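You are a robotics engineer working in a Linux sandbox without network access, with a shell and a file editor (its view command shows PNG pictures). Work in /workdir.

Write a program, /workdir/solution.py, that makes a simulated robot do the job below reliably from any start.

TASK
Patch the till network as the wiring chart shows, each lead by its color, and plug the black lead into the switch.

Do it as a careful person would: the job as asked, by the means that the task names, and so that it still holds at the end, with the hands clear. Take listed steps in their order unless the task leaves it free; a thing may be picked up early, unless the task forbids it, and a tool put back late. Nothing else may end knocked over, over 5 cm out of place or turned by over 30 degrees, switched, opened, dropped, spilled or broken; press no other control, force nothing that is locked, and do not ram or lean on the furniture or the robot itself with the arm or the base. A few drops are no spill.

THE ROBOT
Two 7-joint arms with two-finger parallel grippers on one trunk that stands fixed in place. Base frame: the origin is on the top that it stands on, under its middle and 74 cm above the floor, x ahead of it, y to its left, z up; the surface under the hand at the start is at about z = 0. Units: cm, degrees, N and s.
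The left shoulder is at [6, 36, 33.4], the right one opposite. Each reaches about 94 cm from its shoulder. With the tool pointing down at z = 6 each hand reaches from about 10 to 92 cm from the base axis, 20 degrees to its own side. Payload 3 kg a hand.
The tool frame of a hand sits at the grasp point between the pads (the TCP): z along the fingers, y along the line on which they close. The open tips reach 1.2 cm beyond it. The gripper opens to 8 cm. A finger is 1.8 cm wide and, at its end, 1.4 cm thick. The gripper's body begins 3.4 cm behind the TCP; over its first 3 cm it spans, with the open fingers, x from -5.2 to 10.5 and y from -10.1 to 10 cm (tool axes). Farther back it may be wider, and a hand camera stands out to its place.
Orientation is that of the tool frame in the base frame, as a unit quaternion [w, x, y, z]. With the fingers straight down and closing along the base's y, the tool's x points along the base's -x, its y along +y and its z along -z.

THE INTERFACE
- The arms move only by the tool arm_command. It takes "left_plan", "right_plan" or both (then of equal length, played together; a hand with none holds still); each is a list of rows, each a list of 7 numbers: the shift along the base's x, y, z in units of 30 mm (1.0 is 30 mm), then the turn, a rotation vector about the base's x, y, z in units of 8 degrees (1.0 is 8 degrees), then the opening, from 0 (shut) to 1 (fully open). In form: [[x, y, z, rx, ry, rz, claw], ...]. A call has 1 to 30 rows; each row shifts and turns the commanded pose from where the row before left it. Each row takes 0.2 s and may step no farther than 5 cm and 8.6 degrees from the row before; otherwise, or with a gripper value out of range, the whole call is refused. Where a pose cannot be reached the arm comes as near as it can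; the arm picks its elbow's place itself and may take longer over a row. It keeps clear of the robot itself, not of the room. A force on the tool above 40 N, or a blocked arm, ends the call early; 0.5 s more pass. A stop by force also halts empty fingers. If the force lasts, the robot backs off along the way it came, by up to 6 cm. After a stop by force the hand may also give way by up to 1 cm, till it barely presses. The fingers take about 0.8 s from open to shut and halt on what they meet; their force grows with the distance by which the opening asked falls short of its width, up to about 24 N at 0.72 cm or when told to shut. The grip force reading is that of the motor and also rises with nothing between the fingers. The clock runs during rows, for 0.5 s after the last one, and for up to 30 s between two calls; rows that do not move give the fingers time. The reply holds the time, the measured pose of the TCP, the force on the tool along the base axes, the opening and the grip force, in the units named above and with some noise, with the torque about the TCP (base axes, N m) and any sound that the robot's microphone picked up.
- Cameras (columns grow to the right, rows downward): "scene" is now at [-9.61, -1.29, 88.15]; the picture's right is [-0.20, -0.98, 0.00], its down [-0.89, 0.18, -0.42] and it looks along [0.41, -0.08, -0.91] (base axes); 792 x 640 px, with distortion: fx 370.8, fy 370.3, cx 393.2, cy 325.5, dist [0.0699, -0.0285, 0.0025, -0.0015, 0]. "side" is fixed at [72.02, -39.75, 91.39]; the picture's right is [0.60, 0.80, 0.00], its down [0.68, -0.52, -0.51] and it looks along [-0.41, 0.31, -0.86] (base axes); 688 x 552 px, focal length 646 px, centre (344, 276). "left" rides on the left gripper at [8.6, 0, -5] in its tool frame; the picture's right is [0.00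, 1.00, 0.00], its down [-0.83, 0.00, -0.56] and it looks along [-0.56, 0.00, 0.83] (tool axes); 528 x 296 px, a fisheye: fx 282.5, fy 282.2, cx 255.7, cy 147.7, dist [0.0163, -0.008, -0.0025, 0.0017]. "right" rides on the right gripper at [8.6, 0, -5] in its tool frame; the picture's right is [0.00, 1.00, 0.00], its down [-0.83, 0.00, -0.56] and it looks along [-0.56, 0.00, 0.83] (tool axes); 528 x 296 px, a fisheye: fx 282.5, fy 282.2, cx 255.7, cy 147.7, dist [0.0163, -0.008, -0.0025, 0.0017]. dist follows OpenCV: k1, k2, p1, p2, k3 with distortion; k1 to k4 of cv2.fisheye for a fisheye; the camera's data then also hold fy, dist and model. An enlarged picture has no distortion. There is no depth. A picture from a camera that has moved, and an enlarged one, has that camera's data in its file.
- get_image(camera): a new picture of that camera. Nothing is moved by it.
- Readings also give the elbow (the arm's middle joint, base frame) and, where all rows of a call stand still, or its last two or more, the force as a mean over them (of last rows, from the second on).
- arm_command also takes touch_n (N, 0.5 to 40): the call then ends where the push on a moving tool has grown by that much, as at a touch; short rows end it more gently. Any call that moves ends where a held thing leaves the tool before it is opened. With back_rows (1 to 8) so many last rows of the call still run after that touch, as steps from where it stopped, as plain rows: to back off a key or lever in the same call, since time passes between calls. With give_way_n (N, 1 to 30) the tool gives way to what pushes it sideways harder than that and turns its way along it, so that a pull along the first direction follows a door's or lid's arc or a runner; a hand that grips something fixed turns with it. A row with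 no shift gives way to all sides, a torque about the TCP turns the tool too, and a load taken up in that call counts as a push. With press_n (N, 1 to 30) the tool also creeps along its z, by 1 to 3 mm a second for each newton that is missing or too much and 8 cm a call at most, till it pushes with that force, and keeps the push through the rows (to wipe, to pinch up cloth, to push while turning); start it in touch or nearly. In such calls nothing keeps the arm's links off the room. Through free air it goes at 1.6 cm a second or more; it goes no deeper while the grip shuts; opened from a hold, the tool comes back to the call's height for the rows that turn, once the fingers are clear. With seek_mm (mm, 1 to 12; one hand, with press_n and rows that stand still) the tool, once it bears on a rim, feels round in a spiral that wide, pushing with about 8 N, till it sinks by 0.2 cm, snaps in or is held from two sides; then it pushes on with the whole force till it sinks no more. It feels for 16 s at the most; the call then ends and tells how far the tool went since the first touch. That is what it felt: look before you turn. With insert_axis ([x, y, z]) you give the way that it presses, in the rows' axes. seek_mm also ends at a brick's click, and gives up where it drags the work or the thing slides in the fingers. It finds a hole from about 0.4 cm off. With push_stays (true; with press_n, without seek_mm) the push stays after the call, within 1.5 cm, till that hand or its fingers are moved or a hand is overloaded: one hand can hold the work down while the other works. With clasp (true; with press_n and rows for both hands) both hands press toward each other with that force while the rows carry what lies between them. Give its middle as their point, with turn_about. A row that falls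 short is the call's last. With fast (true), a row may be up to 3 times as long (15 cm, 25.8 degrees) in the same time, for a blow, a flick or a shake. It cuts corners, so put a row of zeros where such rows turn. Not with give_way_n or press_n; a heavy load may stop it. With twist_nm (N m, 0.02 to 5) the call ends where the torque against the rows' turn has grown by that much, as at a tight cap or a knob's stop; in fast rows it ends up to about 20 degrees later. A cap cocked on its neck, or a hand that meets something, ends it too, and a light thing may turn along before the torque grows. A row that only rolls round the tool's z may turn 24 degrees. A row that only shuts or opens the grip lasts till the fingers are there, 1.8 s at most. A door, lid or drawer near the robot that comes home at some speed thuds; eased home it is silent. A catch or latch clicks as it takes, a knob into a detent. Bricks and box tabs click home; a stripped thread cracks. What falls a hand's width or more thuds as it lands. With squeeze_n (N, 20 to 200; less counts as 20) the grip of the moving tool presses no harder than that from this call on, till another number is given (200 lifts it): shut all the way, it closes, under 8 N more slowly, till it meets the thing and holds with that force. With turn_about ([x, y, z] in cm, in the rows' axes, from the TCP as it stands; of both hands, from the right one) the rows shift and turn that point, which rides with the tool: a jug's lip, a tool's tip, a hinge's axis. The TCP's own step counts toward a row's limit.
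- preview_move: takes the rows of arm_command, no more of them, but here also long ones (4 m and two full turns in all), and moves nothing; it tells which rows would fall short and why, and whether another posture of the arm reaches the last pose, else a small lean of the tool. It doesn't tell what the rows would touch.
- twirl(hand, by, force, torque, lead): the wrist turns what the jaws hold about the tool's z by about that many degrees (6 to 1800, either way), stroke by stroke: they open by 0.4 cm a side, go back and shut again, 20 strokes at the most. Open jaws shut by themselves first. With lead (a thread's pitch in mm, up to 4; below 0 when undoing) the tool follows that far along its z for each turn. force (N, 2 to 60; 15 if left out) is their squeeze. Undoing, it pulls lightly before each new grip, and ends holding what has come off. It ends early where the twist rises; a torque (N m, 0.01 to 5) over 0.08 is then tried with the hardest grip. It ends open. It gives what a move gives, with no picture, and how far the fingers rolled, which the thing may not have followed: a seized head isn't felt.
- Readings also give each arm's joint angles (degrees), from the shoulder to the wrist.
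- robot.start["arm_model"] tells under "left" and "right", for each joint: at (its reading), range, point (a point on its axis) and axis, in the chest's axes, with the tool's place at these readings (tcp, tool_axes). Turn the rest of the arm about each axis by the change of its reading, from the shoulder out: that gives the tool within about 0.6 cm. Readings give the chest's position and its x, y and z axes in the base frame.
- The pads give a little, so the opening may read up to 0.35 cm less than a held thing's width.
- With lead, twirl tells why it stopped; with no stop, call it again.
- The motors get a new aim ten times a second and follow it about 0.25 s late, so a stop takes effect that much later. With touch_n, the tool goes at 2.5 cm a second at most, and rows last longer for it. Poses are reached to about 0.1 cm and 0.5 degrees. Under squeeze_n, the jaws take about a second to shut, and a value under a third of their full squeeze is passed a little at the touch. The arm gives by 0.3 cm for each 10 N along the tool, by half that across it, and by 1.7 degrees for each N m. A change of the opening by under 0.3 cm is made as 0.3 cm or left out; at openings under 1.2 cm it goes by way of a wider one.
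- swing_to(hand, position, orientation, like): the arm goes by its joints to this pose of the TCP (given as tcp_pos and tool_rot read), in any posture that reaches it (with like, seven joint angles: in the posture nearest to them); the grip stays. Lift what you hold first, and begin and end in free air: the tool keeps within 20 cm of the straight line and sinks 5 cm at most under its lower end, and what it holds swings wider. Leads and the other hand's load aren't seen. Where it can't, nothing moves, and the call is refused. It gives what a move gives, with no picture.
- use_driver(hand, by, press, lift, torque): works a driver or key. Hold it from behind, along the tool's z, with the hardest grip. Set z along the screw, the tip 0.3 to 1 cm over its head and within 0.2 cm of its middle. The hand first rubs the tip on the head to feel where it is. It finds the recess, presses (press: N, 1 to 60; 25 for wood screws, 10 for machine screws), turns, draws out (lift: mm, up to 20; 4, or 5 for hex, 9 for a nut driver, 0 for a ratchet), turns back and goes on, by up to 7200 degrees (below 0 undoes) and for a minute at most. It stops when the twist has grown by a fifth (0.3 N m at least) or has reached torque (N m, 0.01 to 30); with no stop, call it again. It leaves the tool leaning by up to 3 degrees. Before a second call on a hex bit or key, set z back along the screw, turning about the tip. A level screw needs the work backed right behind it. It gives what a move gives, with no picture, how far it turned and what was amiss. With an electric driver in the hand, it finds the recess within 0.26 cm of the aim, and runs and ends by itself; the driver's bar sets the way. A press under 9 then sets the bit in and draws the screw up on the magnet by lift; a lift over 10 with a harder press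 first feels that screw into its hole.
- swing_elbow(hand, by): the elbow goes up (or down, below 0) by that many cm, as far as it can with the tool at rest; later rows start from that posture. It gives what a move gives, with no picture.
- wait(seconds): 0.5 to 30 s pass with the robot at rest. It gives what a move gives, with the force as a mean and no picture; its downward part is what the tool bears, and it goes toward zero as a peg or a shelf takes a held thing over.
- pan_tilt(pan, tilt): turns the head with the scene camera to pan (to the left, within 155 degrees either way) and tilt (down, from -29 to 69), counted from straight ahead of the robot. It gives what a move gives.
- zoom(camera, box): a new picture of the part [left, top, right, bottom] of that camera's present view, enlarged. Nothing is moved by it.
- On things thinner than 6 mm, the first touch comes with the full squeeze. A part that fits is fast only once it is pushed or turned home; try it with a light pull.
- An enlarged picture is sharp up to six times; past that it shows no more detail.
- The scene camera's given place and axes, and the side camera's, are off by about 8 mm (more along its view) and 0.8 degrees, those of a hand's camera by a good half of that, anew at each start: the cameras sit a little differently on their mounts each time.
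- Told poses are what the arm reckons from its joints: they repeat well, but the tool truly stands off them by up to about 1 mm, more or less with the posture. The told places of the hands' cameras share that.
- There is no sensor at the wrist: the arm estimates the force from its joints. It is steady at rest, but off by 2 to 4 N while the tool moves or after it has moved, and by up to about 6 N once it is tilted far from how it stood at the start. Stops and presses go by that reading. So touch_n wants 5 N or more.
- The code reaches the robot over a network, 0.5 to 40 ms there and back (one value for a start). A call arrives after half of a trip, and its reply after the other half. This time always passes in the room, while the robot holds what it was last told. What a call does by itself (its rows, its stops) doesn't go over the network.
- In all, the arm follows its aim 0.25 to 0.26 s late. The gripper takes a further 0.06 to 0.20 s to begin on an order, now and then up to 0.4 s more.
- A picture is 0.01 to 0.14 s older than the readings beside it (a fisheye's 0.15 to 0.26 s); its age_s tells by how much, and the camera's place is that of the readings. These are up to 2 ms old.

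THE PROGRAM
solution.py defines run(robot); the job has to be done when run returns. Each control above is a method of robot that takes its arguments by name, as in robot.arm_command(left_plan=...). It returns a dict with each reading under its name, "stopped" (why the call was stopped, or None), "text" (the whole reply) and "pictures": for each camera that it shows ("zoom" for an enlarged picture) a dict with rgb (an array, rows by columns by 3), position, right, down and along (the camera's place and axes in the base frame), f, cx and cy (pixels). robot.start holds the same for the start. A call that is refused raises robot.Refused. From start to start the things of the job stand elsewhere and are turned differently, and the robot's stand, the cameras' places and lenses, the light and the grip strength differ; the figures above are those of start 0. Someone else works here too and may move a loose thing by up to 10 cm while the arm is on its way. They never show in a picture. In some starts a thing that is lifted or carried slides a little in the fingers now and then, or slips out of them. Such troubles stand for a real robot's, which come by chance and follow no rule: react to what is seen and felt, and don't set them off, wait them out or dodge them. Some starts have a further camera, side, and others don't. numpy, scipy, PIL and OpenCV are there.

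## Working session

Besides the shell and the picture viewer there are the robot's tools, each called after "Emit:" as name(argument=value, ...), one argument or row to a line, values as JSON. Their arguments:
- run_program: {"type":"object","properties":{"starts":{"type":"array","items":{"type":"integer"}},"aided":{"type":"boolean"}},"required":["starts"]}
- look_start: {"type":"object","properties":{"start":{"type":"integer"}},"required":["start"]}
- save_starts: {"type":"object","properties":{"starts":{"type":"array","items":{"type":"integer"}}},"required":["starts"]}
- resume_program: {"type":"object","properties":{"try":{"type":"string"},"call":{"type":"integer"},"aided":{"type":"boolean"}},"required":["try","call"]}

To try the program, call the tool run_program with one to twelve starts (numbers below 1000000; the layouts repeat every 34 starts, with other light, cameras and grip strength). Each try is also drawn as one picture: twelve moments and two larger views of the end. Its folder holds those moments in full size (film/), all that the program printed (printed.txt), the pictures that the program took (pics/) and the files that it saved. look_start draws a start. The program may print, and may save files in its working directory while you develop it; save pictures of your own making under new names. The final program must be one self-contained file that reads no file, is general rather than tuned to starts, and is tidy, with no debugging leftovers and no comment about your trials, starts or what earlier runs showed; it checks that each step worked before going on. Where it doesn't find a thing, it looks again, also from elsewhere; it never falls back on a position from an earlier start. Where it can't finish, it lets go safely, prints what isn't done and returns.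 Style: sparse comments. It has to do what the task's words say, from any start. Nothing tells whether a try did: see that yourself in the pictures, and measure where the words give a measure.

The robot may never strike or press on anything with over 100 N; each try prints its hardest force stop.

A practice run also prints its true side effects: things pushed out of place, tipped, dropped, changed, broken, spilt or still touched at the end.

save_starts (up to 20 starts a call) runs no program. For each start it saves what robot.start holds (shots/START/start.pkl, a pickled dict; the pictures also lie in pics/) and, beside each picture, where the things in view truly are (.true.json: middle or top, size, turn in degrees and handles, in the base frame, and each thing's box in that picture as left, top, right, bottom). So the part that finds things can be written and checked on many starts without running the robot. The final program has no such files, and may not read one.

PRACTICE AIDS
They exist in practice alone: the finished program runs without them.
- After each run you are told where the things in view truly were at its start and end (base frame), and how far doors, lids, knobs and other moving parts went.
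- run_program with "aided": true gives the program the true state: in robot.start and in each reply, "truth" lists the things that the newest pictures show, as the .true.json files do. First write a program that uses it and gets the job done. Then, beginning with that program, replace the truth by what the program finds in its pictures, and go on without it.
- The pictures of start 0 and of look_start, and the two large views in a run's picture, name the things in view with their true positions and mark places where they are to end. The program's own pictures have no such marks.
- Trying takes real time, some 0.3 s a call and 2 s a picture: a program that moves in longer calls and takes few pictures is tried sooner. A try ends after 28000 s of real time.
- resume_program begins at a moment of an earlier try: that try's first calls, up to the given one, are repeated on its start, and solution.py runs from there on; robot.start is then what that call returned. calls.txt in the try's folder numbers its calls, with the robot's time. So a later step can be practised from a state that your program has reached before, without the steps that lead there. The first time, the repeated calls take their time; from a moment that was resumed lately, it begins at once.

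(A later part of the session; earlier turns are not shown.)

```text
[476 733s]    fit [ -1.44 -51.57   0.7   17.29   0.     0.  ] [ -2.04 -51.73   0.69  18.22  -3.28  -0.71] 0.848 err [-0.07  0.17 -0.02  0.15 -3.28]
[477 733s]    plan plug [ -3.56 -52.23   1.41  18.22   0.     0.  ] 3.0 0.0
[479 736s]    down [ 0.14 -0.02  0.24  0.04 -0.04 -0.23] [0.8 2.7 3.4]
[480 737s]    width 1.43
[482 739s]    held [ 1.52  0.11 -0.96 -0.45 -1.96 -0.38] 0.957 1.43 [ -2.18 -51.63   5.62  17.81  -1.87  -0.51] err [-0.01  0.17  0.01 -0.26 -1.87]
[486 747s]    held [ 1.52  0.11 -0.97 -0.19 -1.45  0.5 ] 1.0 1.43 [ -7.51 -42.64   3.41   0.34   0.5    0.95] err [ 0.05  0.17 -0.   -0.73 -1.5 ]
   # 489 stopped in row 8 (left hand): it sank and bears again, or is held from two sides ['heard: snap']
[489 760s]    push {'press_n': 27, 'seek_mm': 3} ['the left tool went since the first touch: [0.62, 0.02, 0.06]'] [ -1.43 -42.84   4.37  -0.84  -0.35   0.91] [-3.6  2.8  0.3]
[489 760s]    depth 1.095 pitch 0 True [ 1.59  0.06  0.04 -1.05 -1.8   1.41] [-3.6  2.8  0.3] err [ 0.03  0.19 -0.02 -0.08 -1.8 ]
[495 770s]    in port yellow 0 [-0.12 -0.01  0.04  0.91 -1.77 -0.96] 1.0 err [-0.21  0.1   0.03 -0.16 -1.77]
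[498 771s]    in port green 1 [ 0.    0.05  0.02  0.94  0.1  -0.82] 1.0 err [-0.1   0.16  0.01  0.87  0.1 ]
[501 772s]    in port red 2 [-0.05  0.01  0.03  1.18 -1.9  -0.08] 1.0 err [   1.04    0.14    0.01 -179.89   -1.9 ]
[504 775s]    in port green 4 [-0.09  0.02 -0.    0.57 -6.58 -0.54] 0.794 err [-0.2   0.15 -0.02  0.5  -4.58]
[507 776s]    in port yellow 6 [-0.06  0.1   0.01 -0.25 -4.02  0.51] 0.981 err [-0.18  0.24 -0.    0.68 -4.02]
[510 778s]    in port red 7 [-0.1   0.06  0.01 -2.1  -4.47  0.08] 0.925 err [-0.12  0.11 -0.   -0.17 -5.47]
[513 779s]    in port black 8 [ 0.14  0.05  0.02 -0.22  1.71  0.57] 0.703 err [0.11 0.19 0.   0.71 1.71]
[513 779s] plugged {0, 1, 2, 4, 6, 7, 8} home {0, 1, 2, 4, 6, 7, 8}
All leads are plugged in as the chart shows.
real 977 cpu 65 calls 517

start 24: the program ran to its end; ended at 489 s after 331 calls; force stops 1, the hardest at 40 N; side effects: none; picture: runs/017_start24/film.png
truly, at the start (base frame, cm): yellow patch lead middle [36.5, 8.0, 0.5]; yellow plug middle [32.7, 31.2, 0.7], turned 18.0 degrees; yellow plug middle [36.8, -15.9, 0.7], turned -178.0 degrees; green patch lead middle [20.3, 2.7, 0.3]; green plug middle [19.6, 26.6, 0.7], turned 2.0 degrees; green plug middle [20.9, -21.2, 0.7], turned -178.0 degrees; red patch lead middle [35.0, 16.4, 0.3]; red plug middle [39.9, 39.6, 0.7], turned -5.0 degrees; red plug middle [29.4, -6.7, 0.7], turned 169.0 degrees; black power lead middle [29.8, -30.7, 0.6]; black plug middle [32.1, -26.9, 0.7], turned -76.0 degrees; wiring chart middle [61.3, 3.3, 13.3], turned -87.0 degrees; faucet lever middle [38.6, -40.2, 0.8], turned 0.0 degrees; chrome spout nut middle [43.6, -48.0, 0.6], turned -90.0 degrees; red valve cartridge middle [35.8, -48.0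, 2.7], turned -70.0 degrees; chrome valve cover middle [43.6, -55.5, 1.6], turned -90.0 degrees
truly, at the end (base frame, cm): yellow patch lead middle [29.6, 10.2, 1.8]; yellow plug middle [38.9, 27.1, 3.4], turned -88.0 degrees; yellow plug middle [38.9, -5.7, 3.4], turned -91.0 degrees; green patch lead middle [27.1, 10.9, 1.8]; green plug middle [38.9, 22.7, 3.4], turned -89.0 degrees; green plug middle [38.9, 2.7, 3.4], turned -88.0 degrees; red patch lead middle [28.9, 6.0, 1.5]; red plug middle [38.9, 18.3, 3.4], turned -90.0 degrees; red plug middle [38.9, -9.9, 3.4], turned -92.0 degrees; black power lead middle [31.1, -21.5, 1.5]; black plug middle [38.7, -15.7, 3.4], turned -90.0 degrees; chrome valve cover middle [43.6, -55.5, 1.6], turned -90.0 degrees; bonnet nut middle [35.8, -55.5, 0.8], turned -90.0 degrees; swing spout middle [24.5, -77.8, 3.5], turned 0.0 degrees; rubber valve seat middle [28.0, -55.5, 0.8], turned -90.0 degrees; white bearing ring middle [26.0, -62.5, 0.4], turned -90.0 degrees
truly, parts that move: line laser power switch turns from 0 (shut) to 50 (open) degrees: -0 at the start, -0 to -0 on the way, -0 at the end
ort red 7 [-0.07  0.06 -0.   -1.98 -3.63 -0.09] 0.962 err [-0.12  0.07 -0.02 -0.05 -3.63]
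[279 424s] plugged {0, 1, 2, 4, 6, 7} home {0, 1, 2, 4, 6, 7}
[283 431s]    option 3.0 black 8 [ -6.43 -53.91  11.58] plug left [ -7.99 -54.23   1.33  11.58   0.     0.  ] 3.0 True
[283 431s] DO black 8 plug left [ -7.99 -54.23   1.33  11.58   0.     0.  ] True
[288 440s]    fit [ -6.49 -53.81   0.7   13.83   0.     0.  ] [ -6.83 -53.85   0.8   14.34  -1.98   0.05] 0.722 err [-0.18  0.01  0.09  0.28 -1.98]
[289 440s]    plan plug [ -8.38 -54.25   1.48  14.34   0.     0.  ] 3.0 0.0
[291 442s]    fit [ -6.16 -53.66   0.7   13.97   0.     0.  ] [ -6.71 -53.8    0.69  14.04  -4.66  -0.18] 0.852 err [-0.07  0.07 -0.02 -0.02 -4.66]
[292 442s]    plan plug [ -8.26 -54.18   1.45  14.04   0.     0.  ] 3.0 0.0
[294 445s]    down [-0.04 -0.    0.03  0.03  0.11 -0.01] [1.5 1.2 0.6]
[295 446s]    width 1.42
[297 448s]    held [ 1.63  0.06 -0.76  0.15  0.15  0.4 ] 0.909 1.42 [ -6.76 -53.76   5.73  14.22   0.26   0.39] err [-0.01  0.    0.02  0.16  0.26]
[301 455s]    held [ 1.63  0.04 -0.81  0.01 -1.74  0.21] 1.0 1.42 [ -7.52 -42.96   3.37  -0.29  -1.97  -0.48] err [ 0.02 -0.03 -0.04 -0.35 -1.97]
   # 304 stopped in row 8 (left hand): it sank and bears again, or is held from two sides ['heard: snap']
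[304 464s]    push {'press_n': 27, 'seek_mm': 3} ['the left tool went since the first touch: [0.59, 0.01, 0.06]'] [ -1.65 -42.86   4.18  -0.17  -0.11  -0.23] [ 1.3  0.9 -2.3]
[304 464s]    depth 1.0 pitch 0 True [ 1.5   0.02  0.03 -0.16 -1.86 -0.02] [ 1.3  0.9 -2.3] err [ 0.02  0.   -0.04 -0.22 -1.86]
[310 472s]    in port yellow 0 [-0.12  0.02  0.02  1.25 -3.96 -0.62] 1.0 err [-0.13  0.02  0.01 -0.82 -3.96]
[313 474s]    in port green 1 [ 0.    0.02  0.04  1.05 -0.63 -1.15] 1.0 err [-0.02  0.04  0.04 -0.01  0.37]
[316 476s]    in port red 2 [ 0.02  0.03  0.03 -0.19  0.1  -0.26] 1.0 err [-0.    0.06  0.02 -0.26 -0.9 ]
[319 478s]    in port green 4 [-0.11 -0.   -0.01  1.97 -5.16 -1.09] 0.794 err [-0.14 -0.03 -0.03 -0.09 -5.16]
[322 479s]    in port yellow 6 [-0.06  0.06  0.02 -0.82 -3.97 -0.26] 0.981 err [-0.1   0.06 -0.    0.11 -3.97]
[325 480s]    in port red 7 [-0.03  0.04  0.01 -2.09 -4.01 -0.34] 0.991 err [-0.08  0.05 -0.   -0.15 -4.01]
[328 482s]    in port black 8 [ 0.11  0.02  0.01  0.13  2.64 -0.3 ] 0.676 err [ 0.15  0.01 -0.01  0.07  2.64]
[328 482s] plugged {0, 1, 2, 4, 6, 7, 8} home {0, 1, 2, 4, 6, 7, 8}
All leads are plugged in as the chart shows.
real 674 cpu 34 calls 332
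```

```bash
cd /workdir; cat > tmp/sum.sh <<'EOF'
#!/bin/bash
# condensed log
grep -vE '^\[[0-9]+ [0-9]+s\] +(option|fit|plan|down|held|in port|push|adjust|scene fix|plugged)|it sank and|did not arrive' runs/$1/printed.txt | sed -E 's/np\.float64|np\.|array//g; s/ +/ /g; s/; looking again//; s/stopped in row//; s/\(the readings.*//; s/\] \[[-0-9. ]*\] err.*/]/' | cut -c1-${2:-150}
EOF
chmod +x tmp/sum.sh; tmp/sum.sh 017_start9 | grep -v width
```

```text
[45 59s] DO yellow 6 plug left [-11.73 -44.05 1.33 -98.79 0. 0. ] True
[66 91s] depth 1.265 pitch 0 True [ 1.76 -0.06 0.03 -0.52 -1.15 0.39]
[71 100s] DO yellow 0 drag right [-1.51 0.08 2.62 0. 5. 0. ] False
[87 126s] DO yellow 0 drag right [-1.2 0.35 2.62 0. 5. 0. ] False
 # 99  9 (right hand): the force on the tool passed its limit at 73 N 
[103 149s] DO yellow 0 drag right [-2.25 0.67 2.62 0. 5. 0. ] False
[119 176s] DO yellow 0 drag right [-6.27 0.21 2.62 25. 5. 0. ] False
the yellow lead cannot be taken that way
[130 195s] DO green 1 plug right [ -8.24 -11.42 2.06 104.52 0. -5. ] True
[151 227s] depth 1.481 pitch 0 True [ 1.98 0.03 0.07 0.23 -2.95 -0.18]
[156 236s] DO green 4 drag left [ -3.12 -43.44 2.62 0. 5. 0. ] False
[172 260s] DO green 4 plug left [ -7.93 -43.18 1.77 -78.45 0. 9. ] True
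[193 296s] depth 1.363 pitch 0 True [ 1.86 -0.03 0.04 -0.38 -1.35 0.02]
[198 303s] DO red 7 plug left [-11.66 -34.52 1.33 -85.4 0. 0. ] True
[219 336s] depth 1.271 pitch 0 True [ 1.77 0. 0.07 -0.54 -1.58 0.52]
[224 345s] DO red 2 cable right [-11.73 -9.34 1.26 81.45 0. 0. ] False
the red lead cannot be taken that way
[235 363s] DO red 2 cable right [-11.73 -9.34 1.26 261.45 0. 0. ] False
the red lead cannot be taken that way
[246 382s] DO red 2 cable right [-13.72 -24.15 1.26 84.45 0. 0. ] False
[259 399s] destinations [(([-11. , -8. , 70.95]), (9.6), True_, (0.45)), (([-13. , -8. , 70.95]), (9.7), True_, (0.59))]
[267 417s] DO yellow 0 cable right [-8.14 -0.82 1.26 35.11 0. 0. ] False
[280 434s] destinations [(([ -5. , -10. , 17.86]), (7.8), True_, (0.85)), (([ -5. , -14. , 2.86]), (8.1), True_, (1.0))]
[302 473s] DO yellow 0 cable right [-10.36 -7.48 1.26 9.33 0. 0. ] False
[315 488s] destinations [(([ -7. , -10. , 15.33]), (2.1), True_, (0.96)), (([ -9. , -10. , 15.33]), (2.4), True_, (0.96))]
 # 320 None ['heard: thud, thud']
[323 503s] DO yellow 0 plug right [-9.09 -5.75 1.85 13.18 0. 0. ] True
the yellow lead cannot be taken that way
[334 520s] DO yellow 0 plug left [ -8.93 -5.73 1.99 12.92 -10. 0. ] True
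the yellow lead cannot be taken that way
[345 538s] DO yellow 0 plug right [-9.09 -5.75 1.85 13.18 0. 0. ] True
the yellow lead cannot be taken that way
[356 556s] DO yellow 0 plug right [ -9.29 -5.81 1.99 192.92 -10. 0. ] False
the yellow lead cannot be taken that way
[367 574s] DO yellow 0 drag right [-8.87 -5.73 2.62 25. 5. 0. ] False
 # 379  4 (right hand): the force on the tool passed its limit at 40 N 
[383 598s] DO yellow 0 plug right [-9.26 -5.81 1.85 12.5 0. 0. ] True
the yellow lead cannot be taken that way
[394 616s] DO red 2 cable right [-21.15 -7.05 1.42 97.55 12. 0. ] False
the red lead cannot be taken that way
[405 634s] DO yellow 0 plug left [ -9.08 -5.77 1.99 12.5 -10. 0. ] True
the yellow lead cannot be taken that way
[416 654s] DO yellow 0 drag right [-9.03 -5.73 2.62 0. 5. 0. ] False
 # 427  7 (right hand): the force on the tool changed by as much as was asked []
the fingers did not get down to the yellow lead
[432 675s] DO yellow 0 plug right [ -9.31 -5.97 1.99 192.73 -10. 0. ] False
the yellow lead cannot be taken that way
[443 694s] DO red 2 cable right [-18.06 -23.44 1.26 88.35 0. 0. ] False
 # 454  7 (right hand): the force on the tool changed by as much as was asked []
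 # 455  2 (right hand): the force on the tool changed by as much as was asked []
the fingers did not get down to the red lead
[459 719s] DO yellow 0 plug right [-9.1 -5.92 1.85 12. 0. 0. ] True
the yellow lead cannot be taken that way
[470 737s] DO yellow 0 cable right [-17.88 -7.82 1.53 8.79 -25. 0. ] False
the yellow lead cannot be taken that way
[482 756s] DO yellow 0 plug left [ -8.92 -5.89 1.99 12. -10. 0. ] True
the yellow lead cannot be taken that way
[493 774s] DO red 2 cable right [-21.16 -7.05 1.42 97.53 12. 0. ] False
the red lead cannot be taken that way
[504 793s] DO yellow 0 plug right [-9.08 -5.92 1.85 11.79 0. 0. ] True
the yellow lead cannot be taken that way
[515 813s] DO yellow 0 plug right [ -9.28 -5.96 1.99 192. -10. 0. ] False
the yellow lead cannot be taken that way
[526 830s] DO red 2 cable left [-18.07 -24.44 1.26 -87.7 0. 0. ] False
[539 847s] destinations [(([-15. , -12. , 99.79]), (6.3), True_, (0.82)), (([-15. , -14. , 99.79]), (6.6), True_, (0.82))]
[547 864s] DO red 2 plug right [-17.43 -12.16 1.85 66.95 0. 0. ] True
[568 895s] depth 0.717 pitch 0 False [ 1.22 -0. 0.15 0.06 -1.3 0.89]
 # 569 None ['heard: snap']
[576 910s] DO yellow 0 cable right [-9.44 -7.8 1.26 11.5 0. 0. ] False
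the fingers did not close on the yellow cable alone
[593 932s] DO yellow 0 cable left [ -8.3 -7.52 1.42 10. -12. 0. ] False
 # 604  7 (left hand): the force on the tool changed by as much as was asked []
 # 605  2 (left hand): the force on the tool passed its limit at 40 N 
the fingers did not close on the yellow cable alone
[611 956s] DO yellow 0 drag right [-3.37 -6.72 2.62 0. 5. 0. ] False
 # 622  4 (right hand): the force on the tool changed by as much as was asked []
 # 623  3 (right hand): the force on the tool changed by as much as was asked []
the fingers did not get down to the yellow lead
[627 977s] DO yellow 0 drag left [-2.75 -6.62 2.62 0. 5. 0. ] False
 # 638  4 (left hand): the force on the tool changed by as much as was asked []
 # 639  3 (left hand): the force on the tool changed by as much as was asked []
the fingers did not get down to the yellow lead
[642 998s] DO yellow 0 cable right [ -7.81 -7.2 1.42 185.5 -12. 0. ] False
the fingers did not close on the yellow cable alone
[659 1021s] DO yellow 0 cable right [-7.62 -7.07 1.26 4.62 0. 0. ] False
the fingers did not close on the yellow cable alone
[676 1044s] DO yellow 0 drag right [-2.77 -6.44 2.62 0. 5. 0. ] False
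 # 687  7 (right hand): the force on the tool changed by as much as was asked []
 # 688  2 (right hand): the force on the tool changed by as much as was asked []
the fingers did not get down to the yellow lead
[692 1067s] DO yellow 0 cable left [-6.55 -6.85 1.26 2.8 0. 0. ] False
[705 1085s] destinations [(([-11. , -12. , 24.55]), (4.9), True_, (0.79)), (([-11. , -14. , 24.55]), (5.3), True_, (0.81))]
 # 711 None ['heard: thud']
[720 1113s] DO yellow 0 cable right [-12.52 -11.87 1.26 74. 0. 0. ] False
[733 1129s] destinations [(([ -5., -18., -10.]), (11.0), True_, (0.72)), (([ -5., -18., 5.]), (9.1), True_, (0.93))]
 # 736  11 (right hand): the force on the tool changed by as much as was asked []
[741 1149s] DO yellow 0 plug right [ -5.36 -12.6 1.43 0.31 7. 0. ] True
the yellow lead cannot be taken that way
[753 1166s] DO yellow 0 plug left [ -5.39 -12.64 1.43 1.11 7. 0. ] True
the fingers did not close on the yellow plug alone
[770 1190s] DO yellow 0 plug right [ -5.25 -12.5 1.74 177.83 -10. 0. ] False
the fingers did not close on the yellow plug alone
[787 1213s] DO black 8 plug left [ -5.65 -50.87 1.33 2.5 0. 0. ] True
[808 1245s] depth 0.957 pitch 0 True [ 1.46 -0.01 0.08 -0.25 -1.07 -0.15]
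[813 1253s] DO yellow 0 plug right [ -4.8 -12.72 1.43 -4.47 7. 0. ] True
the fingers did not close on the yellow plug alone
[830 1275s] DO yellow 0 cable right [-13.03 -13.96 1.26 32.13 0. 0. ] False
 # 841  6 (right hand): the force on the tool changed by as much as was asked []
the fingers did not get down to the yellow lead
[846 1295s] DO yellow 0 plug left [ -4.66 -12.67 1.43 -5. 7. 0. ] True
the fingers did not close on the yellow plug alone
[863 1319s] DO yellow 0 cable right [-12.86 -13.78 1.26 213.25 0. 0. ] False
the yellow lead cannot be taken that way
[874 1336s] DO yellow 0 plug left [ -4.65 -12.65 1.74 -186.31 -10. 0. ] False
the fingers did not close on the yellow plug alone
[891 1361s] DO yellow 0 drag left [ -4.21 -12.94 2.62 0. 5. 0. ] False
 # 903  8 (left hand): the force on the tool passed its limit at 42 N 
[907 1383s] DO yellow 0 plug right [ -5.15 -13.22 1.43 -8.96 7. 0. ] True
the fingers did not close on the yellow plug alone
[924 1407s] DO yellow 0 drag right [ -4.82 -13.21 2.62 0. 5. 0. ] False
 # 936  5 (right hand): the force on the tool passed its limit at 74 N 
[940 1428s] DO yellow 0 plug left [ -5.01 -13.75 1.43 -13.46 7. 0. ] True
the fingers did not close on the yellow plug alone
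[957 1452s] DO yellow 0 plug right [ -5.04 -13.73 1.74 167.38 -10. 0. ] False
the fingers did not close on the yellow plug alone
[974 1474s] DO yellow 0 cable left [-12.19 -13.55 1.26 22.25 0. 0. ] False
 # 985  6 (left hand): the force on the tool changed by as much as was asked []
 # 986  1 (left hand): the force on the tool changed by as much as was asked []
the fingers did not get down to the yellow lead
[990 1498s] DO yellow 0 plug right [ -4.58 -13.69 1.43 -13.5 7. 0. ] True
the fingers did not close on the yellow plug alone
[1007 1521s] DO yellow 0 drag left [ -4.24 -13.69 2.62 0. 5. 0. ] False
 # 1019  8 (left hand): the force on the tool passed its limit at 194 N 
[1023 1543s] DO yellow 0 plug left [ -4.55 -15.2 1.71 -201.87 -10. -5. ] False
the fingers did not close on the yellow plug alone
Not done: yellow in TILL
real 1681 cpu 134 calls 1040
```

```bash
cd /workdir && ls && wc -l src/*.py && cat mk.sh && cat src/p1_base.py
```

```text
build.sh
mk.sh
pics
runs
shots
solution.py
src
start0
tmp
   36 src/dbg.py
  271 src/p1_base.py
  238 src/p2_leads.py
  203 src/p3_arm.py
  161 src/p4_setup.py
  170 src/p5_plan.py
  335 src/p6_act.py
    9 src/x1.py
   32 src/x2.py
   43 src/x3.py
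 1498 total
#!/bin/bash
cd /workdir/src; cat p1_base.py p2_leads.py p3_arm.py p4_setup.py p5_plan.py p6_act.py "$@" dbg.py > /workdir/solution.py
"""Patches the till network as its wiring chart shows, then plugs the black lead into the switch.

Poses are [x, y, z, yaw, pitch, roll] in cm and degrees. Unless named otherwise they are in the
board's frame: origin on the bench under the TILL port, x into the boxes, y to the left, z up.
A plug's frame sits where its nose leaves its body, x along the nose. A hand's frame sits at the
TCP, x away from its camera, z up its fingers.
"""
from dataclasses import dataclass
from itertools import product

import cv2
import numpy as np
from numpy.linalg import inv, norm
from scipy import ndimage as ndi
from scipy.optimize import least_squares
from scipy.spatial import cKDTree
from scipy.spatial.transform import Rotation

PATCH_COLOURS = ('yellow', 'green', 'red')
COLOURS = PATCH_COLOURS + ('black',)
PORT_NAMES = ('TILL', 'PRINTER', 'CAMERA', 'SPARE', 'PORT 1', 'PORT 2', 'PORT 3', 'PORT 4', 'POWER')
PORTS = np.array([[0.0, -y, 3.4] for y in (0, 4.4, 8.8, 13.2, 24.4, 28.6, 32.8, 37.0, 42.8)])
OUTLETS, SWITCH, POWER = range(0, 4), range(4, 9), 8
BOX_TOP, BOX_DEPTH, SWITCH_WIDTH, SWITCH_MIDDLE = 6.0, 8.9, 23.9, -33.65
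CHART_FOOT, CHART_SLOPE = 12.6, 55.0

# Solid things as x range, y range and height: the board, the outlets, the switch, the supply, the chart.
SOLIDS = [(-0.1, 11, -58, 5.8, 1.2), (0, 8.9, -16.2, 2.8, 6), (0, 8.9, -45.6, -21.7, 6),
          (1.3, 9.6, -55.1, -50.2, 5), (12, 35, -70, 25, 27)]
SUPPLY_EXIT, BLACK_LENGTH, PATCH_LENGTH = np.array([0.9, -52.5, 2.5]), 36.0, 49.5
BODY, TAIL, PATCH_NOSE, BLACK_NOSE = 2.48, -3.73, 1.3, 1.0
GRIP_X, CARRY_Z, CARRY_PITCH, SNAG = -1.6, 6.5, 12.0, 15.0

# Hand camera zooms: middle row and width, in pixels of the plain picture.
WIDE, NEAR, DOWN, CLOSE, HELD = (148, 400), (148, 290), (90, 300), (150, 200), (240, 150)
PARK_REACH, PARK_AZIMUTH, PARK_Z, TRAVEL_Z = 40.0, 42.0, 38.0, 33.0
GLARE = 0.1
FLIP = np.diag([-1.0, 1.0, -1.0])


class Trouble(Exception):
    """A step did not work."""


# ---------------------------------------------------------------- geometry

def wrap(angle):
    return (angle + 180.0) % 360.0 - 180.0


def heading(angle):
    angle = np.radians(angle)
    return np.stack([np.cos(angle), np.sin(angle)], -1)


def bearing(v):
    return np.degrees(np.arctan2(v[..., 1], v[..., 0]))


def pose(x=0.0, y=0.0, z=0.0, yaw=0.0, pitch=0.0, roll=0.0):
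    return np.stack(np.broadcast_arrays(x, y, z, yaw, pitch, roll), -1).astype(float)


def frame(v):
    """The 4x4 matrix of a pose, or of each in an array of poses."""
    T = np.zeros(v.shape[:-1] + (4, 4))
    angles = (v[..., 3:] * [1, -1, 1]).reshape(-1, 3)
    T[..., :3, :3] = Rotation.from_euler('ZYX', angles, degrees=True).as_matrix().reshape(T[..., :3, :3].shape)
    T[..., :3, 3], T[..., 3, 3] = v[..., :3], 1.0
    return T


def coords(T, near_yaw=0.0):
    yaw, dip, roll = Rotation.from_matrix(T[:3, :3]).as_euler('ZYX', degrees=True)
    return np.r_[T[:3, 3], near_yaw + wrap(yaw - near_yaw), -dip, roll]


def apply(T, points):
    shift = T[..., None, :3, 3] if T.ndim > 2 else T[:3, 3]
    return np.asarray(points) @ np.swapaxes(T[..., :3, :3], -1, -2) + shift


def backed(v, distance):
    """The hand's pose drawn back along its fingers."""
    return np.concatenate([v[..., :3] + distance * frame(v)[..., :3, 2], v[..., 3:]], -1)


def grid(xs, ys, zs):
    return np.stack(np.meshgrid(xs, ys, zs, indexing='ij'), -1).astype(float)


def combinations(*options):
    return [axis.ravel() for axis in np.meshgrid(*options, indexing='ij')]


def block(xs, ys, zs):
    return grid(xs, ys, zs).reshape(-1, 3)


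def sub_peak(values):
    i = int(np.clip(np.argmax(values), 1, len(values) - 2))
    bend = values[i - 1] - 2 * values[i] + values[i + 1]
    return i + (np.clip(0.5 * (values[i - 1] - values[i + 1]) / bend, -1, 1) if bend < 0 else 0)


# ---------------------------------------------------------------- pictures

@dataclass
class View:
    rgb: np.ndarray
    f: float
    centre: np.ndarray
    T: np.ndarray

    @classmethod
    def of(cls, picture):
        T = np.eye(4)
        u, _, v = np.linalg.svd(np.array([picture['right'], picture['down'], picture['along']], float).T)
        T[:3, :3], T[:3, 3] = u @ v, picture['position']
        return cls(picture['rgb'], picture['f'], np.array([picture['cx'], picture['cy']]), T)

    def placed(self, T):
        return View(self.rgb, self.f, self.centre, T)

    def above_fingers(self):
        """The part of a hand's picture that the fingers do not reach into."""
        return View(self.rgb[:int(self.centre[1] + 0.3 * self.f)], self.f, self.centre, self.T)

    def project(self, points):
        local = (points - self.T[:3, 3]) @ self.T[:3, :3]
        return self.f * local[..., :2] / np.maximum(local[..., 2:], 1e-3) + self.centre

    def behind(self, point, z):
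        """Where the line of sight through the point comes down to that height."""
        ray = point - self.T[:3, 3]
        return point[:2] + ray[:2] * (z - point[2]) / ray[2]

    def scale(self, point):
        """Pixels per cm at that point."""
        return self.f / ((point - self.T[:3, 3]) @ self.T[:3, 2])

    def shows(self, pixels, margin=2):
        return np.all((pixels > margin) & (pixels < np.array(self.rgb.shape[1::-1]) - 1 - margin), -1)

    def sample(self, points):
        """The picture at a 2-D grid of points, and where it has them in view."""
        pixels = np.clip(self.project(points), -9, 9999).astype(np.float32)
        image = cv2.remap(self.rgb, pixels[..., 0], pixels[..., 1], cv2.INTER_LINEAR,
                          borderMode=cv2.BORDER_REPLICATE)
        return image, self.shows(pixels)


def tint(rgb, colour):
    """Positive where the picture has that colour."""
    smooth = cv2.GaussianBlur(rgb.astype(np.float32), (0, 0), 0.8)
    log = np.log(smooth + 8)
    warm, gold = log[..., 0] - log[..., 1], log[..., 1] - log[..., 2]
    if colour == 'red':
        return np.minimum(warm - 0.42, warm - gold - 0.25)
    if colour == 'green':
        return 2 * np.minimum(-warm - 0.15, gold + 0.02)
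    if colour == 'yellow':
        return np.minimum(gold - 1.5 * warm - 0.33, 2 * (warm + 0.1))
    if colour == 'blue':
        return np.minimum(-warm - gold - 0.3, -gold - 0.1)
    wood = (warm + gold > 0.22) & (warm + gold < 0.9)
    level, hue = np.median([log[..., 0][wood], (warm + gold)[wood]], 1) if wood.any() else (5.0, 0.45)
    darkness = level - log.max(-1)
    return np.minimum(darkness - 0.4, hue * (0.62 + 0.2 * np.clip(darkness, 0, 1)) - np.abs(warm) - np.abs(gold))


def blobs(mask):
    """The mask's connected parts as arrays of (row, column), largest first."""
    labels, _ = ndi.label(mask, np.ones((3, 3)))
    parts = [np.argwhere(labels[box] == n + 1) + [box[0].start, box[1].start]
             for n, box in enumerate(ndi.find_objects(labels))]
    return sorted(parts, key=len, reverse=True)


def find_board(view, around, reach, cell):
    """The board's pose in the view's frame, from the outline of the blue switch's top."""
    steps = np.arange(-reach, reach, cell)
    points = grid(around[0] + steps, around[1] + steps, [BOX_TOP])[:, :, 0]
    image, seen = view.sample(points)
    gap = np.ones((int(1.2 / cell) | 1,) * 2, np.uint8)
    mask = cv2.morphologyEx(((tint(image, 'blue') > 0) & seen).astype(np.uint8), cv2.MORPH_CLOSE, gap)
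    found = []
    for part in blobs(cv2.morphologyEx(mask, cv2.MORPH_OPEN, gap))[:6]:
        xy = points[part[:, 0], part[:, 1], :2]
        middle, size, angle = cv2.minAreaRect(xy.astype(np.float32))
        if not (21 < max(size) < 29 and 7.5 < min(size) < 15 and len(xy) * cell ** 2 > 0.7 * np.prod(size)):
            continue
        yaw = angle + (90 if size[0] > size[1] else 0)
        if heading(yaw) @ (middle - view.T[:2, 3]) < 0:
            yaw += 180
        ahead, left = heading(yaw), heading(yaw + 90)
        # The front and end faces are blue too, so only the back strip of the top is measured.
        back = np.percentile(xy @ ahead, 99) + 0.1
        ends = np.percentile((xy @ left)[xy @ ahead > back - 1.5], [1, 99])
        camera = view.T[:2, 3] @ left
        side = (ends.mean() if ends[0] < camera < ends[1] else
                ends[0] + SWITCH_WIDTH / 2 - 0.2 if camera > ends[1] else ends[1] - SWITCH_WIDTH / 2 + 0.2)
        origin = (back - BOX_DEPTH) * ahead + (side - SWITCH_MIDDLE) * left
        found.append((norm(middle - view.T[:2, 3]), pose(*origin, 0, wrap(yaw))))
    return min(found, key=lambda item: item[0])[1] if found else None


def find_port(view, place, search, is_round):
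    """Where the port's dark opening shows on the face, within `search` cm of `place`."""
    cell, run = 0.02, (9 if is_round else 35)
    half_w, half_h = (16, 16) if is_round else (32, 23)
    slack = 5 if search > 1 else 3
    edge_room = slack + 4
    spare = int(search / cell) + edge_room
    ys, zs = (-cell * np.arange(-n - spare, n + spare + 1) for n in (half_w, half_h))
    image, _ = view.sample(place + grid([0], ys, zs)[0].transpose(1, 0, 2))
    grey = np.log(image.mean(2) + 10)
    across = ndi.uniform_filter1d(ndi.gaussian_filter(grey, 1.5, order=(0, 1)), run, 0)
    down = ndi.uniform_filter1d(ndi.gaussian_filter(grey, 1.5, order=(1, 0)), run, 1)
    sides = [np.roll(ndi.maximum_filter1d(sign * edge, 2 * slack + 1, axis), -sign * half, axis)
             for edge, axis, half in ((across, 1, half_w), (down, 0, half_h)) for sign in (-1, 1)]
    top, left = half_h + edge_room, half_w + edge_room
    score = ndi.gaussian_filter(np.min(sides, 0), 1.5)[top:-top, left:-left]
    if score.max() < 0.02:
        return None
    i, j = np.add(np.unravel_index(score.argmax(), score.shape), (top, left))

    def middle(line, at, half):
        starts = {sign: at + sign * half - edge_room for sign in (-1, 1)}
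        return np.mean([n + sub_peak(sign * line[n:n + 2 * edge_room + 1]) for sign, n in starts.items()])

    found = place + [0, ys[0] - cell * middle(across[i], j, half_w), zs[0] - cell * middle(down[:, j], i, half_h)]
    return found if view.shows(view.project(found), 0.7 * view.scale(found)) else None


def read_chart(view):
    """Follows each coloured line of the chart's drawing to the two squares that it joins."""
    cell = 0.08
    up, across = np.arange(36, 8, -cell), np.arange(25, -65, -cell)
    run, rise = heading(CHART_SLOPE)
    points = np.stack(np.broadcast_arrays(CHART_FOOT + run * up[:, None], across, rise * up[:, None]), -1)
    image, seen = view.sample(points)
    panels = [p for p in blobs((tint(image, 'blue') > 0) & seen)[:4] if 12 < np.ptp(p[:, 1]) * cell < 20]
    if not panels:
        return None
    panel = panels[0]
    top, bottom, width = panel[:, 0].min(), panel[:, 0].max(), np.ptp(panel[:, 1])
    first, last = max(int(panel[:, 1].min() - 1.15 * width), 0), panel[:, 1].max()
    drawing = image[top:int(bottom + 0.4 * width), first:last]
    tips = {}
    for colour in PATCH_COLOURS:
        line = [p for p in blobs(tint(drawing, colour) > 0) if len(p) > 60]
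        if not line:
            return None
        line = np.concatenate(line)
        outlet_side = line[:, 1] < panel[:, 1].min() - first
        if outlet_side.all() or not outlet_side.any():
            return None
        tips[colour] = [p[p[:, 0] <= p[:, 0].min() + 3].mean(0) for p in (line[outlet_side], line[~outlet_side])]
    rows, columns = np.concatenate(list(tips.values())).T
    every = np.arange(drawing.shape[1])
    level = np.polyval(np.polyfit(columns, rows, 1), every) - 0.022 * width
    profile = ndi.map_coordinates(drawing[..., 2].astype(float), [level, every], order=1)
    dark = profile < 0.7 * np.median(image[panel[:, 0], panel[:, 1], 2])
    squares = np.array(sorted(p[:, 1].mean() for p in blobs(dark[None]) if len(p) > 0.05 * width))
    if len(squares) != len(PORTS):
        return None
    wiring = {colour: [int(np.abs(squares - tip[1]).argmin()) for tip in ends] for colour, ends in tips.items()}
    used = sum(wiring.values(), [])
    fits = np.abs(squares[used] - columns).max() < 0.04 * width and len(set(used) - {POWER}) == len(used)
    return wiring if fits and all(a in OUTLETS and b in SWITCH for a, b in wiring.values()) else None
```

```bash
cd /workdir && cat src/p2_leads.py
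```

```text
# ---------------------------------------------------------------- plugs and leads

def plug_hulls():
    """A plug's rounded body and its tapered sleeve, as points on two convex hulls."""
    rounding, corner = 0.14, block([0, 1], [0, 1], [0, 1])[1:]
    corner = np.array([BODY / 2, 0.743, 0.71]) - rounding + rounding * corner / norm(corner, axis=1, keepdims=True)
    body = (block([-1, 1], [-1, 1], [-1, 1])[:, None] * corner).reshape(-1, 3) - [BODY / 2, 0, 0]
    ring = heading(np.arange(0, 360, 15))
    return body, np.concatenate([np.c_[np.full(len(ring), x), r * ring] for x, r in ((-BODY, 0.54), (TAIL, 0.32))])


PLUG_HULLS = plug_hulls()


def outline(view, v):
    """Points of the plug, in its own frame, that lie on its silhouette, and their normals in the picture."""
    hulls, rims = [], []
    for part in PLUG_HULLS:
        pixels = view.project(apply(frame(v), part)).astype(np.float32)
        order = cv2.convexHull(pixels, returnPoints=False).ravel()
        ring = part[np.r_[order, order[0]]]
        along = np.r_[0, np.cumsum(norm(np.diff(ring, axis=0), axis=1))]
        rims.append(np.stack([np.interp(np.arange(0, along[-1], 0.1), along, axis) for axis in ring.T], 1))
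        hulls.append(pixels[order])
    points, normals = [], []
    for rim, other in zip(rims, hulls[::-1]):
        pixels = view.project(apply(frame(v), rim))
        free = np.array([cv2.pointPolygonTest(other, tuple(map(float, pixel)), False) < 0 for pixel in pixels])
        free &= rim[:, 0] > TAIL + 0.1
        points.append(rim[free])
        normals.append(heading(bearing(np.roll(pixels, -1, 0) - np.roll(pixels, 1, 0)) - 90)[free])
    return np.concatenate(points), np.concatenate(normals)


def softened(error):
    return np.sign(error) * np.sqrt(np.log1p(error ** 2))


def fit_plug(view, colour, prior, spread, shifts=((0, 0, 0, 0, 0, 0),), sides=True):
    """Fits the plug's silhouette to its colour. Gives its pose and the share of outline that matches."""
    mask = (tint(view.rgb, colour) > (0 if colour == 'black' else -GLARE)).astype(np.uint8)
    inside, outside = (cv2.distanceTransform(m, cv2.DIST_L2, cv2.DIST_MASK_PRECISE) for m in (mask, 1 - mask))
    field = cv2.GaussianBlur(np.clip(outside - inside, -300, 300), (0, 0), 1.0) / view.scale(prior[:3])

    def rim(v):
        points = outline(view, v)[0]
        return points[sides | (np.abs(points[:, 1]) < 0.56)]

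    def gaps(v, points):
        pixels = view.project(apply(frame(v), points))
        return ndi.map_coordinates(field, pixels.T[::-1], order=1, mode='constant', cval=1.0)

    def cost(v, points, soft):
        return np.r_[softened(gaps(v, points) / soft), (v - prior) / spread]

    best = None
    for shift in shifts:
        v = prior + shift
        for soft in (0.25, 0.08, 0.04):
            v = least_squares(cost, v, x_scale=[1, 1, 1, 30, 30, 30], args=(rim(v), soft), max_nfev=25).x
        match = np.mean(np.abs(gaps(v, rim(v))) < 0.06)
        if best is None or match > best[1] + 0.03:
            best = v, match
        if match > 0.85:
            break
    return sharpen_fit(view, best[0], prior, spread), best[1]


def sharpen_fit(view, v, prior, spread):
    """Moves the outline to where the picture is half way from the colour inside it to that outside."""
    image, scale = cv2.GaussianBlur(view.rgb.astype(np.float32), (0, 0), 0.7), view.scale(v[:3])

    def cost(v, points, edges, normals, weights):
        gaps = np.sum((view.project(apply(frame(v), points)) - edges) * normals, 1) / scale
        return np.r_[weights * softened(gaps / 0.025), (v - prior) / spread]

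    for reach in (0.16, 0.12, 0.09):
        points, normals = outline(view, v)
        pixels, offsets = view.project(apply(frame(v), points)), np.linspace(-1, 1, 21) * max(reach * scale, 4)
        cuts = (pixels[:, None] + offsets[:, None] * normals[:, None]).astype(np.float32)
        cuts = cv2.remap(image, cuts[..., 0], cuts[..., 1], cv2.INTER_LINEAR, borderMode=cv2.BORDER_REPLICATE)
        outer = cuts[:, -3:].mean(1)
        contrast = cuts[:, :3].mean(1) - outer
        share = np.einsum('nkc,nc->nk', cuts - outer[:, None], contrast) / (np.sum(contrast ** 2, 1)[:, None] + 1)
        edges = pixels + normals * (2 * np.clip(share, 0, 1).mean(1, keepdims=True) - 1) * offsets[-1]
        weights = np.clip(norm(contrast, axis=1) / 20 - 1, 0, 1)
        v = least_squares(cost, v, x_scale=[1, 1, 1, 30, 30, 30], args=(points, edges, normals, weights), max_nfev=25).x
    return v


def fit_held(view, colour, guess):
    """Fits the plug between the fingers, in the hand's frame."""
    shifts = [pose(), pose(-0.5), pose(0.5), pose(pitch=15), pose(pitch=-15), pose(z=-0.5), pose(1.0), pose(-1.0)]
    held, match = fit_plug(view, colour, guess * [1, 0, 1, 0, 1, 1], [0.3, 0.1, 0.2, 1.5, 6, 5], shifts, colour != 'black')
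    # The picture tells distance poorly, so only a large slide along the plug is believed.
    ray = held[:3] - view.T[:3, 3]
    held[:3] -= ray / ray[0] * np.clip(held[0] - guess[0], -0.25, 0.55)
    return sharpen_fit(view, held, held, [0.002, 0.1, 0.2, 1.0, 2, 2]), match


@dataclass
class Plug:
    colour: str
    pose: np.ndarray
    cable: np.ndarray
    hidden: int = 0


class Bench:
    """The leads that one picture shows, seen from straight above."""

    def __init__(self, view, xs, ys, cell, plugged):
        self.cell, self.corner = cell, np.array([xs[0], ys[0]])
        points = grid(np.arange(*xs, cell), np.arange(*ys, cell), [0.6])[:, :, 0]
        pixels = view.project(points)
        seen = view.shows(pixels) & ~((points[..., 0] > 0.2) & (np.abs(points[..., 1] + 26.1) < 32.5))
        tints = {colour: ndi.map_coordinates(tint(view.rgb, colour), np.moveaxis(pixels, -1, 0)[::-1], order=1)
                 for colour in COLOURS}
        masks = {colour: (tinted > 0) & seen for colour, tinted in tints.items()}
        # The blurred edge between green and wood looks yellow, and the shade beside a lead black.
        masks['yellow'] &= ~ndi.maximum_filter(masks['green'], 3)
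        masks['black'] &= ~ndi.maximum_filter(np.any([masks[c] for c in PATCH_COLOURS], 0), int(0.7 / cell) | 1)
        masks['black'] &= norm(points[..., :2] - SUPPLY_EXIT[:2], axis=-1) < BLACK_LENGTH
        self.masks = {colour: mask.astype(np.float32) for colour, mask in masks.items()}
        self.cord = ((tints['black'] > -0.1) & seen).astype(np.float32)
        self.plugs = {colour: self.find_plugs(colour) for colour in COLOURS}
        masks['black'] &= (points[..., 0] < -1.8) | (points[..., 1] < -47)
        marks, nose = [], block(np.arange(0, 1.2, cell), np.arange(-0.5, 0.55, cell), [0])
        for n, colour in enumerate(COLOURS):
            mask = ndi.binary_opening(masks[colour], np.ones((2, 2)))
            tall = ndi.uniform_filter(self.masks[colour], int(1.1 / cell) | 1) > 0.85
            tall = ndi.maximum_filter(tall, int(1.4 / cell) | 1) | ((points[..., 0] > -8) & (colour in plugged))
            marks.append(np.c_[points[mask][:, :2], tall[mask], np.full(mask.sum(), n)])
            marks += [np.c_[apply(frame(plug.pose), nose)[:, :2], np.tile([1, n], (len(nose), 1))] for plug in self.plugs[colour]]
        self.marks = np.concatenate(marks)

    def at(self, image, xy, order=0):
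        return ndi.map_coordinates(image, np.moveaxis((xy - self.corner) / self.cell, -1, 0), order=order)

    def find_plugs(self, colour):
        """The plugs of that colour, best first."""
        own = self.masks[colour]
        # Where another lead lies on top, it is taken as half likely to hide this one.
        mask = np.maximum(own, 0.5 * np.max([self.masks[c] for c in PATCH_COLOURS], 0))
        dense = ndi.uniform_filter(mask, int(1.5 / self.cell) | 1) > 0.62
        dense &= ndi.uniform_filter(own, int(1.5 / self.cell) | 1) > 0.3
        stride = max(1, round(0.15 / self.cell))
        middles = np.argwhere(dense[::stride, ::stride]) * stride * self.cell + self.corner
        if not len(middles):
            return []
        middles = middles[::1 + len(middles) // 3000]
        half = BODY / 2
        regions = [(0.7, block(np.linspace(0.2 - half, half - 0.2, 6), [-0.55, -0.2, 0.2, 0.55], [0])),
                   (0.3, block(-half - np.linspace(0.3, 1.8, 6), [0], [0])),
                   (-0.35, block(half + np.linspace(0.45, 1.2, 3), [-0.4, 0, 0.4], [0])),
                   (-0.35, block(np.linspace(-half, half, 5), [-1.3, 1.3], [0])),
                   (-0.3, block(-half - np.linspace(0.6, 1.4, 3), [-0.85, 0.85], [0]))]
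        yaws = np.arange(-180, 180, 5.0)
        score = sum(weight * self.at(mask if weight > 0 else own,
                                     middles[:, None, None] + apply(frame(pose(yaw=yaws)), region)[..., :2]).mean(2)
                    for weight, region in regions)
        found = []
        while score.max() > 0.66 and len(found) < 6:
            i = score.max(1).argmax()
            near = norm(middles - middles[i], axis=1) < 2.2
            rows, columns = np.nonzero((score > score.max() - 0.03) & near[:, None])
            yaw = bearing(heading(yaws[columns]).mean(0))
            front = middles[rows].mean(0) + half * heading(yaw)
            cable = self.trace(colour, front + TAIL * heading(yaw), yaw + 180)
            if len(cable) > 3:
                found.append((score.max() + 0.01 * min(len(cable), 40), Plug(colour, pose(*front, 0.7, yaw), cable)))
            score[near] = 0
        return [plug for _, plug in sorted(found, key=lambda item: -item[0])]

    def trace(self, colour, start, yaw):
        """Follows a cable in steps of 0.5 cm, across short gaps."""
        soft = ndi.gaussian_filter(self.cord if colour == 'black' else self.masks[colour], 0.22 / self.cell)
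        turns, points, gap = np.arange(-24.0, 25, 3), [start], 0
        while len(points) < 84 and gap < 8:
            ahead = points[-1] + heading(yaw + turns)[:, None] * np.array([0.6, 1.1, 1.6])[:, None]
            score = self.at(soft, ahead, 1).mean(1) - 0.001 * np.abs(turns)
            gap = gap + 1 if score.max() < 0.2 else 0
            yaw += 0 if gap else turns[score.argmax()]
            points.append(points[-1] + 0.5 * heading(yaw))
        return np.array(points[:len(points) - gap])

    def hidden_end(self, colour, cable):
        """Where the plug would lie if the cable, as far as it was traced, ran straight on."""
        length = BLACK_LENGTH + TAIL if colour == 'black' else PATCH_LENGTH + 2 * TAIL
        yaw, hidden = bearing(cable[-1] - cable[-6]), max(1, int(2 * length) - len(cable))
        rest = cable[-1] + 0.5 * np.arange(hidden, 0, -1)[:, None] * heading(yaw)
        return Plug(colour, pose(*(rest[0] - TAIL * heading(yaw)), 0.7, yaw), np.r_[rest, cable[::-1]], hidden)

    def centred(self, colour, cable):
        """A cable's line from another picture, moved onto the cable in this one."""
        across = heading(bearing(np.gradient(cable, axis=0)) + 90)
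        offsets = np.arange(-1.5, 1.55, 0.05)
        cuts = self.at(self.masks[colour], cable[:, None] + across[:, None] * offsets[:, None])
        width = cuts.sum(1) * 0.05
        good = np.flatnonzero((width > 0.2) & (width < 0.9))
        if len(good) < 6:
            return None
        shift = np.interp(np.arange(len(cable)), good, (cuts @ offsets)[good] / cuts.sum(1)[good])
        return cable + across * shift[:, None]


def without(marks, plug):
    """The marks (x, y, tall, colour) of all but this plug and its cable."""
    local = apply(inv(frame(plug.pose * [1, 1, 0, 1, 0, 0])), marks[:, :3] * [1, 1, 0])
    body = (np.abs(local[:, 0] + 1.3) < 3.3) & (np.abs(local[:, 1]) < 1.6)
    cable = cKDTree(plug.cable).query(marks[:, :2], distance_upper_bound=0.9)[0] < 0.9
    colours = np.array(COLOURS)[marks[:, 3].astype(int)]
    return marks[~((body | cable) & (colours == plug.colour) | body & (colours == 'black'))]


def covered(marks, hands, half_width):
    """How many marks lie under or between the fingers, for each pose."""
    counts = np.zeros(len(hands), int)
    if len(marks):
        near = cKDTree(marks[:, :2]).query_ball_point(hands[:, :2], np.hypot(1.0, half_width))
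        for n, (hand, width) in enumerate(zip(hands, np.broadcast_to(half_width, len(hands)))):
            offsets = marks[near[n], :2] - hand[:2]
            counts[n] = np.sum((np.abs(offsets @ heading(hand[3])) < 1.0) & (np.abs(offsets @ heading(hand[3] + 90)) < width))
    return counts


def finger_points(opening):
    pads = block([-0.9, 0.9], [opening / 2, opening / 2 + 1.4], [-1.2, 0.8])
    shanks = np.concatenate([block([-1, 1], [opening / 2 + 1.4 + 0.42 * (z - 0.8)], [z]) for z in (1.5, 2.2, 2.9)])
    return np.concatenate([np.r_[pads, shanks] * [1, side, 1] for side in (-1, 1)])


HAND_POINTS = np.concatenate([
    block([-2.4, 2.4], np.linspace(-10.1, 10.1, 31), [3.4]), block([-1.2, 0, 1.2], [-10.1, 10.1], [3.4]),
    block([-3.2, 3.2], np.linspace(-10.3, 10.3, 11), [5.0]), block([3.4, 4.4, 5.4], [-1.6, 0, 1.6], [4.4]),
    block([-7.4, -9.2, -11.0], [-2.2, 2.2], [3.4])])
```

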